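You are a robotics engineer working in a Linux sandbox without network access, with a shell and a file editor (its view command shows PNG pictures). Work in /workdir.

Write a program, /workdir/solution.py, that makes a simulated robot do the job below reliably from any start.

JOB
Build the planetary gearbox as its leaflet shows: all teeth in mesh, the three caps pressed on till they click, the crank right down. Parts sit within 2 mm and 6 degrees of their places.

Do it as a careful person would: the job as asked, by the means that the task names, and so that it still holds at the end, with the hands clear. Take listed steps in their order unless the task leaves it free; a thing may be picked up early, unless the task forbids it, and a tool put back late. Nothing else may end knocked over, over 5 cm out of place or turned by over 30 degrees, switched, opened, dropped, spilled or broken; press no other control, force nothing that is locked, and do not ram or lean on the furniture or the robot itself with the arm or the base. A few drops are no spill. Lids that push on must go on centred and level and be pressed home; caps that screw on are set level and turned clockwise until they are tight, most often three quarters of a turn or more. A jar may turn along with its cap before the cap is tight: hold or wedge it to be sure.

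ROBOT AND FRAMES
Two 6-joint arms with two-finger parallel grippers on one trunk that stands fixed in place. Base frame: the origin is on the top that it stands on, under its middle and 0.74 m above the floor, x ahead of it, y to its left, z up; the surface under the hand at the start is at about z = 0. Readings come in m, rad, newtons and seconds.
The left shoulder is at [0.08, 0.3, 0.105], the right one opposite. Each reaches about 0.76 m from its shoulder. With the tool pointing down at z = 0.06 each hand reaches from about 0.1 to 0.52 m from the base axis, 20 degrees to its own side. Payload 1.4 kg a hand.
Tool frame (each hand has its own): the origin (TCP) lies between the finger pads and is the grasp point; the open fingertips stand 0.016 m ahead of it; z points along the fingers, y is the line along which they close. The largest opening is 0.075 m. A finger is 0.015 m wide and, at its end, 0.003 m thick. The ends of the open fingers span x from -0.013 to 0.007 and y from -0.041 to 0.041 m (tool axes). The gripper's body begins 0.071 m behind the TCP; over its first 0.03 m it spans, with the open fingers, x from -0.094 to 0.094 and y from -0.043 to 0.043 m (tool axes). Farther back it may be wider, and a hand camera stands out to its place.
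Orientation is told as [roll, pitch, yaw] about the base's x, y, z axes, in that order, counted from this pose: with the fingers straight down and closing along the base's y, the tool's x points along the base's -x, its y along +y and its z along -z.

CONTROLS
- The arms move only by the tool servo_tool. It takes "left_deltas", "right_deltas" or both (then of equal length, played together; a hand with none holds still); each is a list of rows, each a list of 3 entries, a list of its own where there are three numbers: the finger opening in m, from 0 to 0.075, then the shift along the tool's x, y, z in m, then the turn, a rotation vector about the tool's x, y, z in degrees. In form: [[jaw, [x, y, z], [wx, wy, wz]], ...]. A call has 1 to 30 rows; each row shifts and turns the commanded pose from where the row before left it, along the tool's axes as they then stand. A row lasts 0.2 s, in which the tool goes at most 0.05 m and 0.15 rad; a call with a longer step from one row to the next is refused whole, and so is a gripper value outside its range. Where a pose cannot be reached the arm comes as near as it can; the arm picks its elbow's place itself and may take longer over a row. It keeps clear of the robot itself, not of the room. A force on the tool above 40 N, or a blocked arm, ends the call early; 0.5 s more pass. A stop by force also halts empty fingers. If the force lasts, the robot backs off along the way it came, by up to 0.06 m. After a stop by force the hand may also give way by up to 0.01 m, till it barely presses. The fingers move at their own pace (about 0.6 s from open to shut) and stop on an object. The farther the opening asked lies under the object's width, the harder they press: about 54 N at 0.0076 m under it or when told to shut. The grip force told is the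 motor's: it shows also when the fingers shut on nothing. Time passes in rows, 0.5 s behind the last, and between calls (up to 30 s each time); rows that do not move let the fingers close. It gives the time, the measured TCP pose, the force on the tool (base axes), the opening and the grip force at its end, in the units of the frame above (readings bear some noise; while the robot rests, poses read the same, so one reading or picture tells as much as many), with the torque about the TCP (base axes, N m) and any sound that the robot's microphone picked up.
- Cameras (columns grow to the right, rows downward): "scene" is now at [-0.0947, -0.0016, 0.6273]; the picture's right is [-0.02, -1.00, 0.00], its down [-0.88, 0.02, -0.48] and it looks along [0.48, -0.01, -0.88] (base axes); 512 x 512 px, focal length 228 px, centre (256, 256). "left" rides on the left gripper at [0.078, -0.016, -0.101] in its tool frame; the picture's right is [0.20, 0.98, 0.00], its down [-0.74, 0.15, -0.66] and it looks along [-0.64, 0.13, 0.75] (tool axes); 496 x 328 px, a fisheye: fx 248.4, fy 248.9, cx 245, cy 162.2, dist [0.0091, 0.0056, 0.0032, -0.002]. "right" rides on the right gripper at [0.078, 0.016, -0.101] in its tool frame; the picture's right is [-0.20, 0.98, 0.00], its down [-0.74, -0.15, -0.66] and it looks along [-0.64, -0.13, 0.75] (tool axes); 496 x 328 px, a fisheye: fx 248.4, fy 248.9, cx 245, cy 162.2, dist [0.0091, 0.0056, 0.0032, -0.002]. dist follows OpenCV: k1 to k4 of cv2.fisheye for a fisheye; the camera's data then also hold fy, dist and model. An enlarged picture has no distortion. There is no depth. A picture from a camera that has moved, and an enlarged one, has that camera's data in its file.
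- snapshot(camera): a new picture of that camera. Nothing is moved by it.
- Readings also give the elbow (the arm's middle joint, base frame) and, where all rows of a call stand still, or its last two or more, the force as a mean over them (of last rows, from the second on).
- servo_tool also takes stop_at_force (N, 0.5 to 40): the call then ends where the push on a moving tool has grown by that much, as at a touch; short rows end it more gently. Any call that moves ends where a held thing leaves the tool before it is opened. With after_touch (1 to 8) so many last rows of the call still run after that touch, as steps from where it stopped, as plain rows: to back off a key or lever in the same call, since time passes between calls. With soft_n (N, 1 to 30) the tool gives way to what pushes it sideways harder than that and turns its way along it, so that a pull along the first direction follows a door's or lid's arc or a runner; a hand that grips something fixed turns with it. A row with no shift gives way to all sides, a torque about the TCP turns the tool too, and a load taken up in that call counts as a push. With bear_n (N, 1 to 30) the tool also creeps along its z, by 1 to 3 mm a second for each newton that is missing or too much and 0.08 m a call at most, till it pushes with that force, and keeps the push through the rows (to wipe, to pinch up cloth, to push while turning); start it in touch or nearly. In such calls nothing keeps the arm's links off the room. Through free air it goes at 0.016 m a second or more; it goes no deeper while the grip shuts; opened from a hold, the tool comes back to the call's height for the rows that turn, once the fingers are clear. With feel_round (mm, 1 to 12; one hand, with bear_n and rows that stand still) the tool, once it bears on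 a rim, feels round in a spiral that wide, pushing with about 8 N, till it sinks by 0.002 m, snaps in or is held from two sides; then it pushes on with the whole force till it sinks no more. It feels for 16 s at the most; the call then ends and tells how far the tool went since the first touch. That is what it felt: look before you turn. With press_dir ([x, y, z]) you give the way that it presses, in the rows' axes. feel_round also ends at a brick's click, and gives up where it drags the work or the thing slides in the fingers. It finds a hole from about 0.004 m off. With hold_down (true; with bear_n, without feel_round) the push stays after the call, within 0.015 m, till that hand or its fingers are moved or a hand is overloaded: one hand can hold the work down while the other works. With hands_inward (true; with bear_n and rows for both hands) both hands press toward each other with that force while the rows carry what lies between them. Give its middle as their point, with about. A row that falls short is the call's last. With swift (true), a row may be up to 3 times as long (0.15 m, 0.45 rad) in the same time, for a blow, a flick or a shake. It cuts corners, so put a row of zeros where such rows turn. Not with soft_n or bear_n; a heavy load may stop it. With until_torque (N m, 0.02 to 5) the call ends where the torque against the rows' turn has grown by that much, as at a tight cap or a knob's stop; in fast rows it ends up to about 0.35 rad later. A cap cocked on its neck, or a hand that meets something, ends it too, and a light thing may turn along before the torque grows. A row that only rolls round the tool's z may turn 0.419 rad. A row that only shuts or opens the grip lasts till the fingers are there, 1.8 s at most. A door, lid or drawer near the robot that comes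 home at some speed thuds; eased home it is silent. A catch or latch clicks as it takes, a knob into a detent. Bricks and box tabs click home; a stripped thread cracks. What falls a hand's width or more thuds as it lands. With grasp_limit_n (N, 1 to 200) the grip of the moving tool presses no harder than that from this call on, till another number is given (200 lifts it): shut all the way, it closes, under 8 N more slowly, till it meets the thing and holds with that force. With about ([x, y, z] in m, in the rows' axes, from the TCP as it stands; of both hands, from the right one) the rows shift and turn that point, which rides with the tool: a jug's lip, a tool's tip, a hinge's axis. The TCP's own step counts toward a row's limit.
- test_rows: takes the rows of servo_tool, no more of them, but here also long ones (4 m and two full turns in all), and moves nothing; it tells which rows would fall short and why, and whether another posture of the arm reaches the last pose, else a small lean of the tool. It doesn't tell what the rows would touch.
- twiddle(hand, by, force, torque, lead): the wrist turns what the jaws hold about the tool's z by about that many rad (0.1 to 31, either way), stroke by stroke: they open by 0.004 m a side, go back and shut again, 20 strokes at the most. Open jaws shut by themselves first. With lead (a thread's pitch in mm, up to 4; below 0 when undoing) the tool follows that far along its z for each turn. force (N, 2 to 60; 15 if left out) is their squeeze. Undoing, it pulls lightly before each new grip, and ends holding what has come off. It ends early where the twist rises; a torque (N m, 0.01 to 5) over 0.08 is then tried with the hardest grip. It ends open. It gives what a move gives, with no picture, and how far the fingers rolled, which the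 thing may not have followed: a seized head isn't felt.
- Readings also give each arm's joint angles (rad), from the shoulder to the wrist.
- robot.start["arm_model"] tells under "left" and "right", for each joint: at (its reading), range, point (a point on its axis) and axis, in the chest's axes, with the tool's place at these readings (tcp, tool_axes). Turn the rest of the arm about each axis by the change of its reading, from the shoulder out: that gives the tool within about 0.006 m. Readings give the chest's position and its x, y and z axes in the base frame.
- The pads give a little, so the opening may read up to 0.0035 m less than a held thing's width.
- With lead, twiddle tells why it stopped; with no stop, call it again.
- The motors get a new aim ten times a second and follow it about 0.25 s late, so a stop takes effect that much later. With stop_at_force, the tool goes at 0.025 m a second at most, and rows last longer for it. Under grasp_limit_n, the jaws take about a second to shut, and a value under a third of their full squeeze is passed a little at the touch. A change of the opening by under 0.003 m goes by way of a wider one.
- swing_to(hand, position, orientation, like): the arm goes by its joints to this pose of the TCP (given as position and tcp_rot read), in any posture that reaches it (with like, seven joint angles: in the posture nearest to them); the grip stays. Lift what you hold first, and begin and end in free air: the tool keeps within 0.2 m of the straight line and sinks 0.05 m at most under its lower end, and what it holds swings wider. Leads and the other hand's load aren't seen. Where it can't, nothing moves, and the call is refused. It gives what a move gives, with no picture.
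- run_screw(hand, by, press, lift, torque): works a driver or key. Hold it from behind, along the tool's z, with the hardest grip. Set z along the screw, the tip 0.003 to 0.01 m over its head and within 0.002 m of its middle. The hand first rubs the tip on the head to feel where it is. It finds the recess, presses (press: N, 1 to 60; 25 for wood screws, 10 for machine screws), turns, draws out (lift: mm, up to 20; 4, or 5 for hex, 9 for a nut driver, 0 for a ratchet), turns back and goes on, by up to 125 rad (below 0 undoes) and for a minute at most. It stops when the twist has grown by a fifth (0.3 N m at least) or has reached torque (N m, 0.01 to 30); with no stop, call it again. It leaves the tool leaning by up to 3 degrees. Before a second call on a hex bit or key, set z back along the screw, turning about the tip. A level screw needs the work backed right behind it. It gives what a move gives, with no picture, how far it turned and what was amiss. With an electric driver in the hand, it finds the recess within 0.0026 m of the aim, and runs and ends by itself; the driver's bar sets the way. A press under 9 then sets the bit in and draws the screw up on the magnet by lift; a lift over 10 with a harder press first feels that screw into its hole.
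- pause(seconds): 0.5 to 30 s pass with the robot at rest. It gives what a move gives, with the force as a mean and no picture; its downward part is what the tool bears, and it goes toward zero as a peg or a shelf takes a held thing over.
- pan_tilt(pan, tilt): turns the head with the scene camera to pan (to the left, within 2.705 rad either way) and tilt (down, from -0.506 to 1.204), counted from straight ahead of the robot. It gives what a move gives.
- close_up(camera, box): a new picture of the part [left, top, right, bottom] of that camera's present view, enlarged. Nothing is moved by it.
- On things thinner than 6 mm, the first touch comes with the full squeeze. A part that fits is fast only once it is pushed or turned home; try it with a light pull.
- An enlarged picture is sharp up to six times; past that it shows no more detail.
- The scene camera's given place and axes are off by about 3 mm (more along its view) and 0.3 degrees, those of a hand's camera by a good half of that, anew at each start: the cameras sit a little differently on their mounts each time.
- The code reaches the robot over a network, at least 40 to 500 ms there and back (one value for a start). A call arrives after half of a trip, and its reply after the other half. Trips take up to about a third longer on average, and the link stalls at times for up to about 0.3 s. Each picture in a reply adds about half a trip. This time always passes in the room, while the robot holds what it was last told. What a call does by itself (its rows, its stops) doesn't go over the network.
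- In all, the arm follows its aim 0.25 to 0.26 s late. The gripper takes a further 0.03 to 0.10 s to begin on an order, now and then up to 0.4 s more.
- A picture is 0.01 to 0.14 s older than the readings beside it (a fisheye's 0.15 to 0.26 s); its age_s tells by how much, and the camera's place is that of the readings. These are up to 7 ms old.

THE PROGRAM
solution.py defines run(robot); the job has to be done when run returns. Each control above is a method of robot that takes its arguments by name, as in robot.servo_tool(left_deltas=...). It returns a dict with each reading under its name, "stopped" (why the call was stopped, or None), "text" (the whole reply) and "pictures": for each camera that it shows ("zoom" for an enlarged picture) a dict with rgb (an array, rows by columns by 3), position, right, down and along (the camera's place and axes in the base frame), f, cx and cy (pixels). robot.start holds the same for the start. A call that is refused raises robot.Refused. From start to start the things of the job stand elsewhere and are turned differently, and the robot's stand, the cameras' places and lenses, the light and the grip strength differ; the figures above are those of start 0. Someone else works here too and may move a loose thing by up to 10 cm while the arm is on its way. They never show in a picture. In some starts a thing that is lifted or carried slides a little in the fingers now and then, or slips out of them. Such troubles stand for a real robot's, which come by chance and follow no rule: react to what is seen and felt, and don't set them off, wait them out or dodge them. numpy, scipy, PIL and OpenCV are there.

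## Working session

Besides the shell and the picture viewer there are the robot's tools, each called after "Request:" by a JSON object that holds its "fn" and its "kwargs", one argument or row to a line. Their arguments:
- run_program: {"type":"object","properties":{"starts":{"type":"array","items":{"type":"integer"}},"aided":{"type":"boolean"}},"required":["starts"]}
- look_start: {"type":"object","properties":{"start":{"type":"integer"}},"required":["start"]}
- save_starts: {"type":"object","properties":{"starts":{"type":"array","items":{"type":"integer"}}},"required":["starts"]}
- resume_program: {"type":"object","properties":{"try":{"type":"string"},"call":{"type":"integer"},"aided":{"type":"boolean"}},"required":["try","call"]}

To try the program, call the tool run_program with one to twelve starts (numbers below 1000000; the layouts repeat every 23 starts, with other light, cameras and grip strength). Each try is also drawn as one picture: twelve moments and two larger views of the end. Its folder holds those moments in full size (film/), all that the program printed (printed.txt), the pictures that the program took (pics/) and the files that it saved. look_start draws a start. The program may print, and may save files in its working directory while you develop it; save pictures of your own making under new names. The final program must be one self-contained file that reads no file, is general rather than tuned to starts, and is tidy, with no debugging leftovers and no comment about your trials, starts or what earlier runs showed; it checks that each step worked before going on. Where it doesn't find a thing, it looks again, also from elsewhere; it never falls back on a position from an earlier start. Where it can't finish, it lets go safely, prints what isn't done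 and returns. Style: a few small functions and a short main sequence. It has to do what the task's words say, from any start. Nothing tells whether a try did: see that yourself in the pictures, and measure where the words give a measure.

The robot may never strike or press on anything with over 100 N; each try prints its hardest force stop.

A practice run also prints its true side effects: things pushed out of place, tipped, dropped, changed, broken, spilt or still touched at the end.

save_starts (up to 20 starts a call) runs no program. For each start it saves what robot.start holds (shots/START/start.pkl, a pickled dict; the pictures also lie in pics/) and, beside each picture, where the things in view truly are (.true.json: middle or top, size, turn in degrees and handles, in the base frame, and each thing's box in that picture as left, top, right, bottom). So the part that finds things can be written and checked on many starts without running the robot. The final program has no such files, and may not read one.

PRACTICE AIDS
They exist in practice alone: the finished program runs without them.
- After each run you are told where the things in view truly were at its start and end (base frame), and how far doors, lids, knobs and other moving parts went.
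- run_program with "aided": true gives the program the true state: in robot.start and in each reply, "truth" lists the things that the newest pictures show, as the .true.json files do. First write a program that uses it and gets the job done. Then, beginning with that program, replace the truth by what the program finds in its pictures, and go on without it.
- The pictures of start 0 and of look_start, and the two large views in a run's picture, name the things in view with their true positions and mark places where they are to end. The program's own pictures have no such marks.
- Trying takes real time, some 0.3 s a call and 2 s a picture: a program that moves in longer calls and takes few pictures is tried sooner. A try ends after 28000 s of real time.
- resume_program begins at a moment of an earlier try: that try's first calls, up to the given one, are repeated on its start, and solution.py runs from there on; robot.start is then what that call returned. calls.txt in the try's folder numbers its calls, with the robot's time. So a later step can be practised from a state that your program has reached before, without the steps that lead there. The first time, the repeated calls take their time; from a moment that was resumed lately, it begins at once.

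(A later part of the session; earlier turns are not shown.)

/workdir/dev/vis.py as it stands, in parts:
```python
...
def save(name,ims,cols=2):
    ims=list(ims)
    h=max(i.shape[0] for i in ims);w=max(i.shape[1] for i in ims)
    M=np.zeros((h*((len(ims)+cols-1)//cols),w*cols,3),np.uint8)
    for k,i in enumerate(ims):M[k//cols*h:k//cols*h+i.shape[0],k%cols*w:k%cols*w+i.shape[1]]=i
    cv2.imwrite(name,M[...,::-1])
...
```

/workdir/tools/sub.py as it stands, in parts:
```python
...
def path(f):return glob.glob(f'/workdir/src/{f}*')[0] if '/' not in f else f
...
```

View /tmp/third.png

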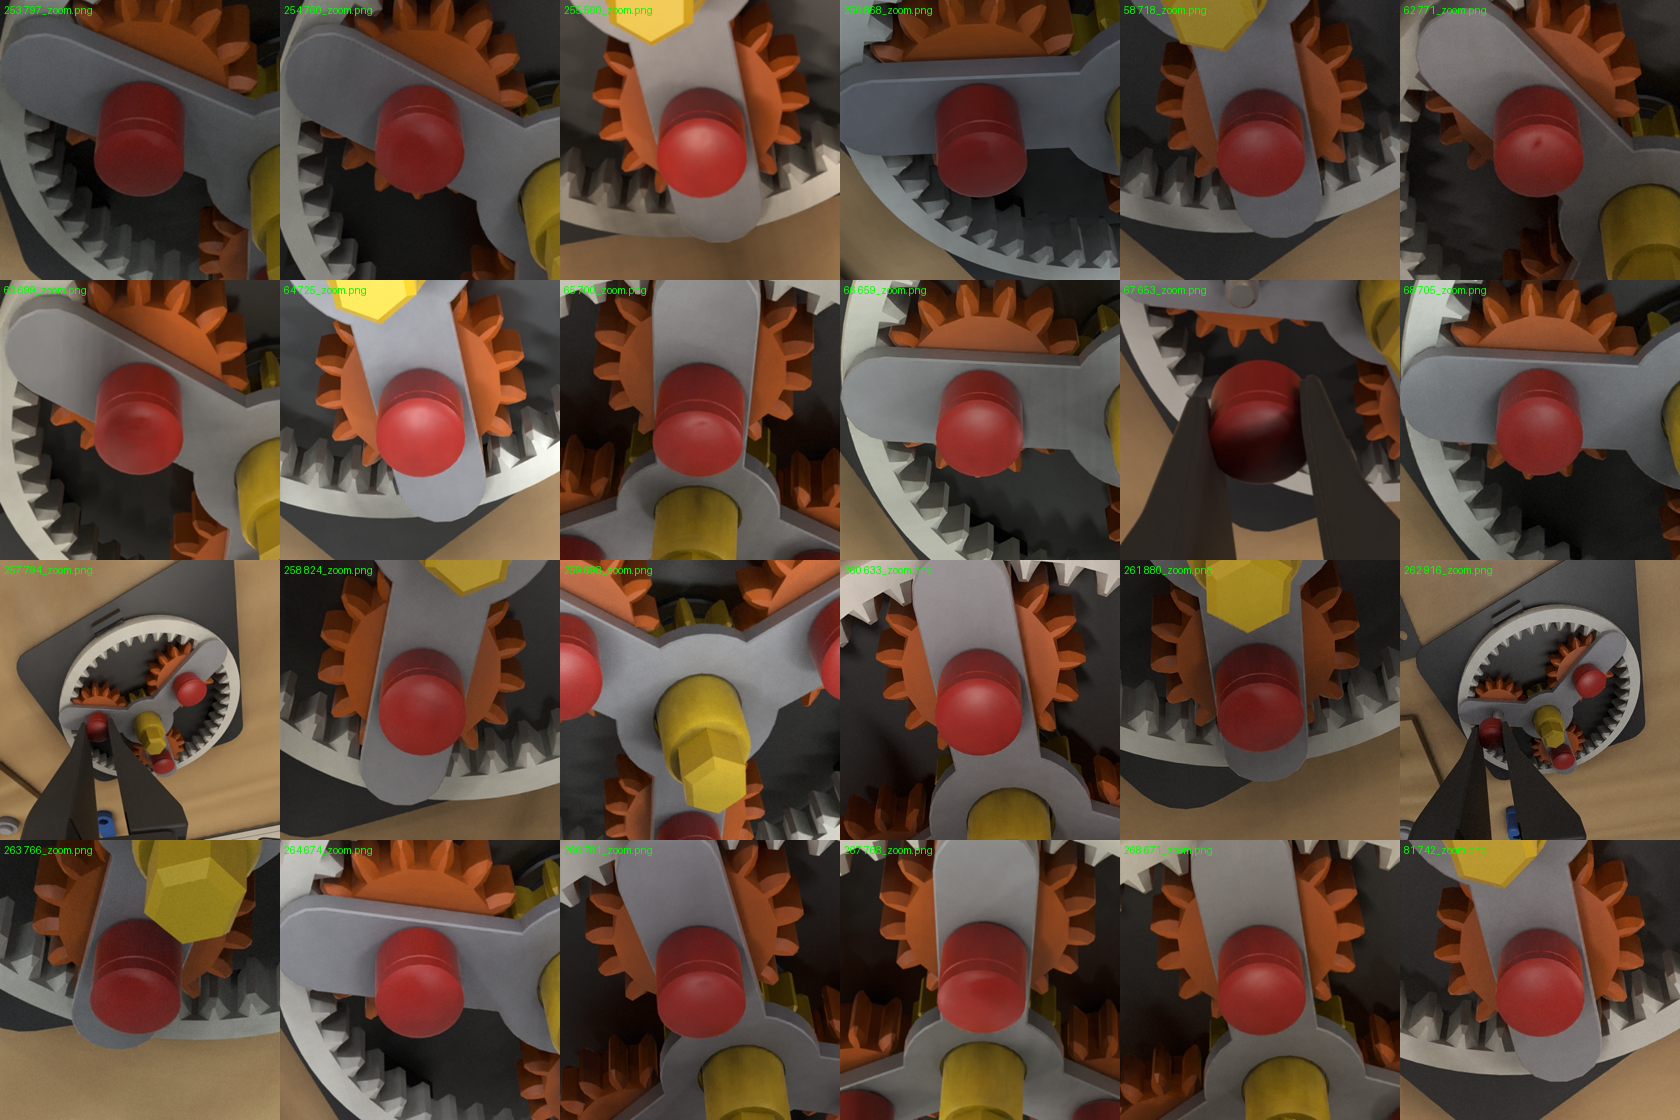

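```bash
cd /workdir && cat > /tmp/third.py <<'E'
from PIL import Image, ImageDraw
import glob,os,cv2,json,numpy as np
def stats(p):
    im=cv2.resize(cv2.imread(p),(400,400)); h=cv2.cvtColor(cv2.GaussianBlur(im,(3,3),0),cv2.COLOR_BGR2HSV)
    blue=((h[...,0]>100)&(h[...,0]<125)&(h[...,1]>120)&(h[...,2]>40))[100:300,100:300].mean()
    red=(((h[...,0]<4)|(h[...,0]>172))&(h[...,1]>110)&(h[...,2]>30)).astype(np.uint8)
    red=cv2.morphologyEx(red,cv2.MORPH_OPEN,np.ones((5,5),np.uint8))
    n,_,s,c=cv2.connectedComponentsWithStats(red)
    keep=[k for k in range(1,n) if 120<s[k,4]<4000]
    return blue,c[keep]
ds=sorted(glob.glob('runs/049_start*'))+sorted(glob.glob('runs/050_start*'))
W=Image.new('RGB',(280*6,280*4))
for i,d in enumerate(ds):
    zs=sorted(glob.glob(d+'/pics/*_zoom.png'),key=lambda p:int(os.path.basename(p).split('_')[0]))
    for p in zs[::-1]:
        b,c=stats(p)
        if b<0.002 and len(c)>=3: break
    im=Image.open(p).convert('RGB'); k=im.width/400; m=c.mean(0)*k; r=125*k
    im=im.crop((m[0]-r,m[1]-r,m[0]+r,m[1]+r)).resize((280,280))
    ImageDraw.Draw(im).text((4,4),d.split('start')[-1]+'  '+os.path.basename(p),fill=(0,255,0))
    W.paste(im,(280*(i%6),280*(i//6)))
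W.save('/tmp/third.png')
E
python3 /tmp/third.py
```

```text
(no output)
```

View /tmp/third.png

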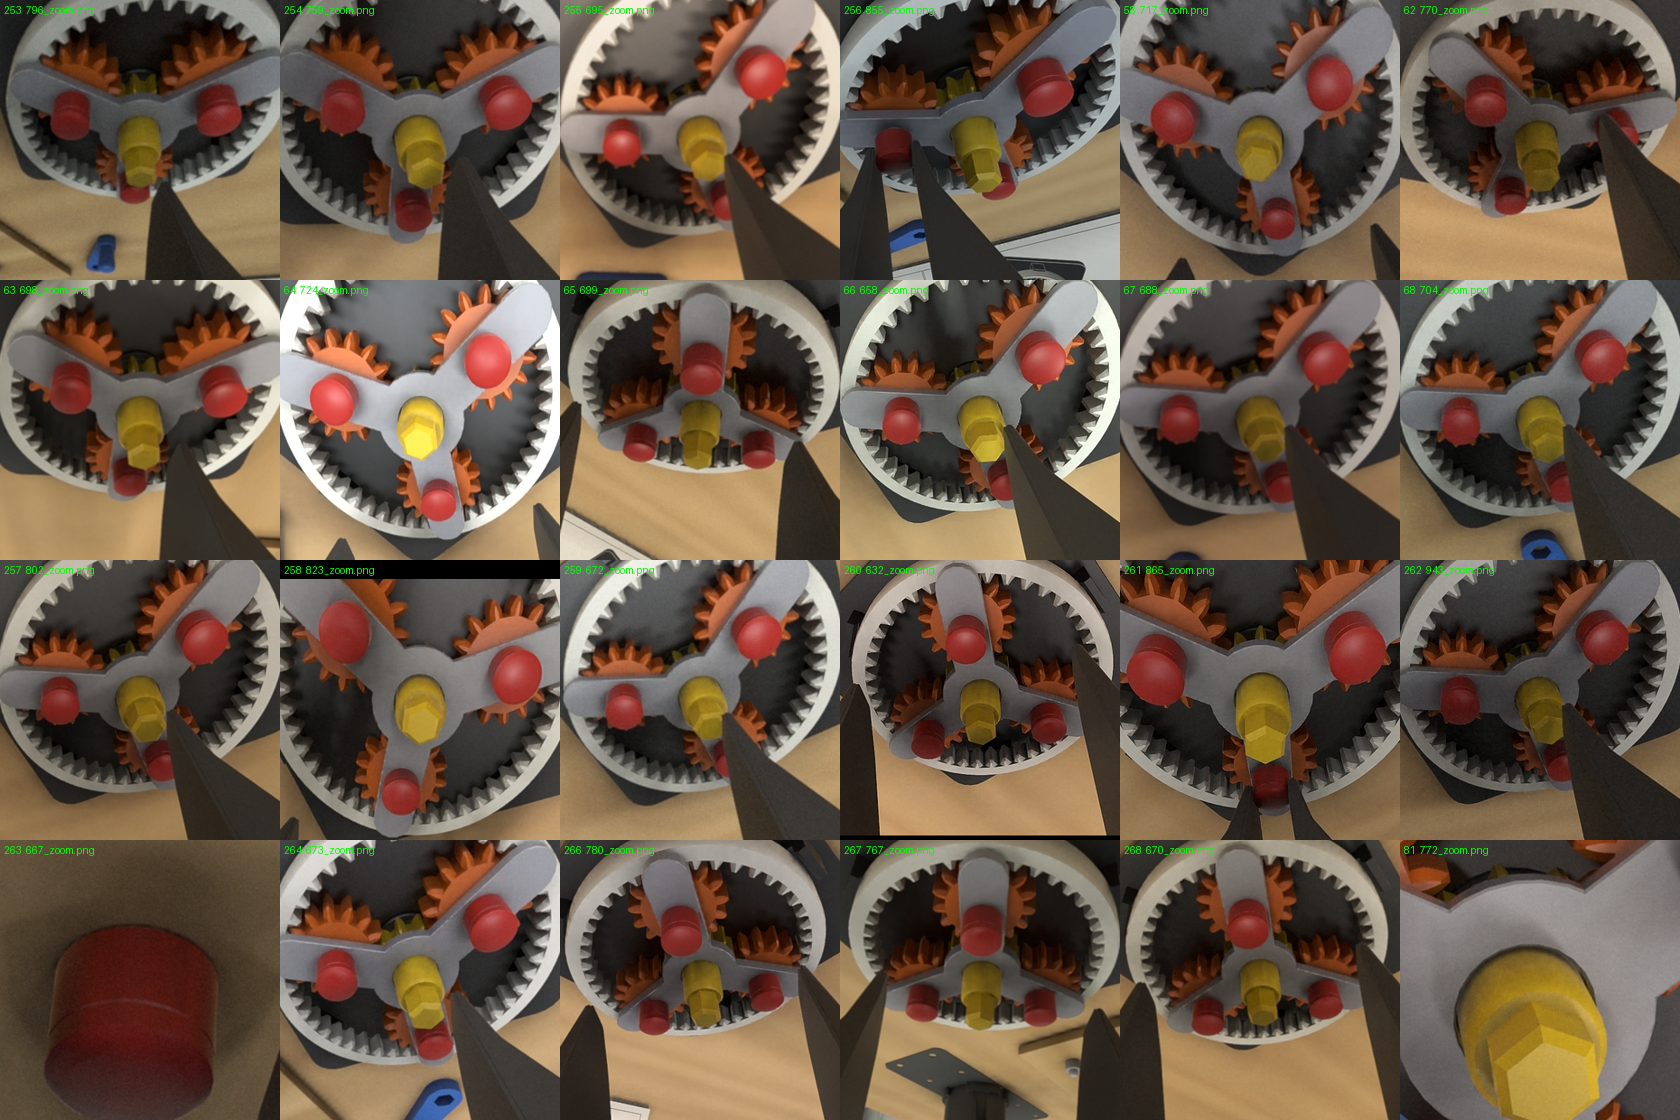

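View /workdir/runs/050_start81/pics/741_zoom.png

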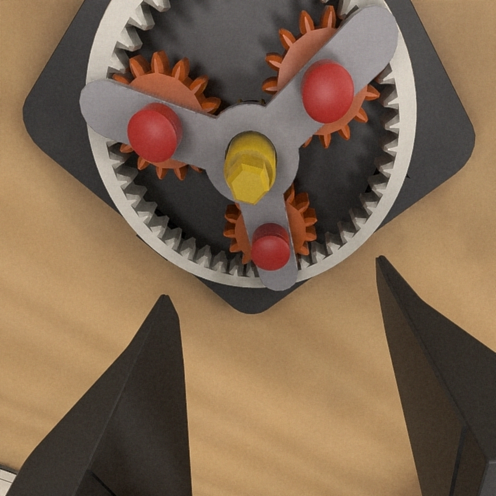

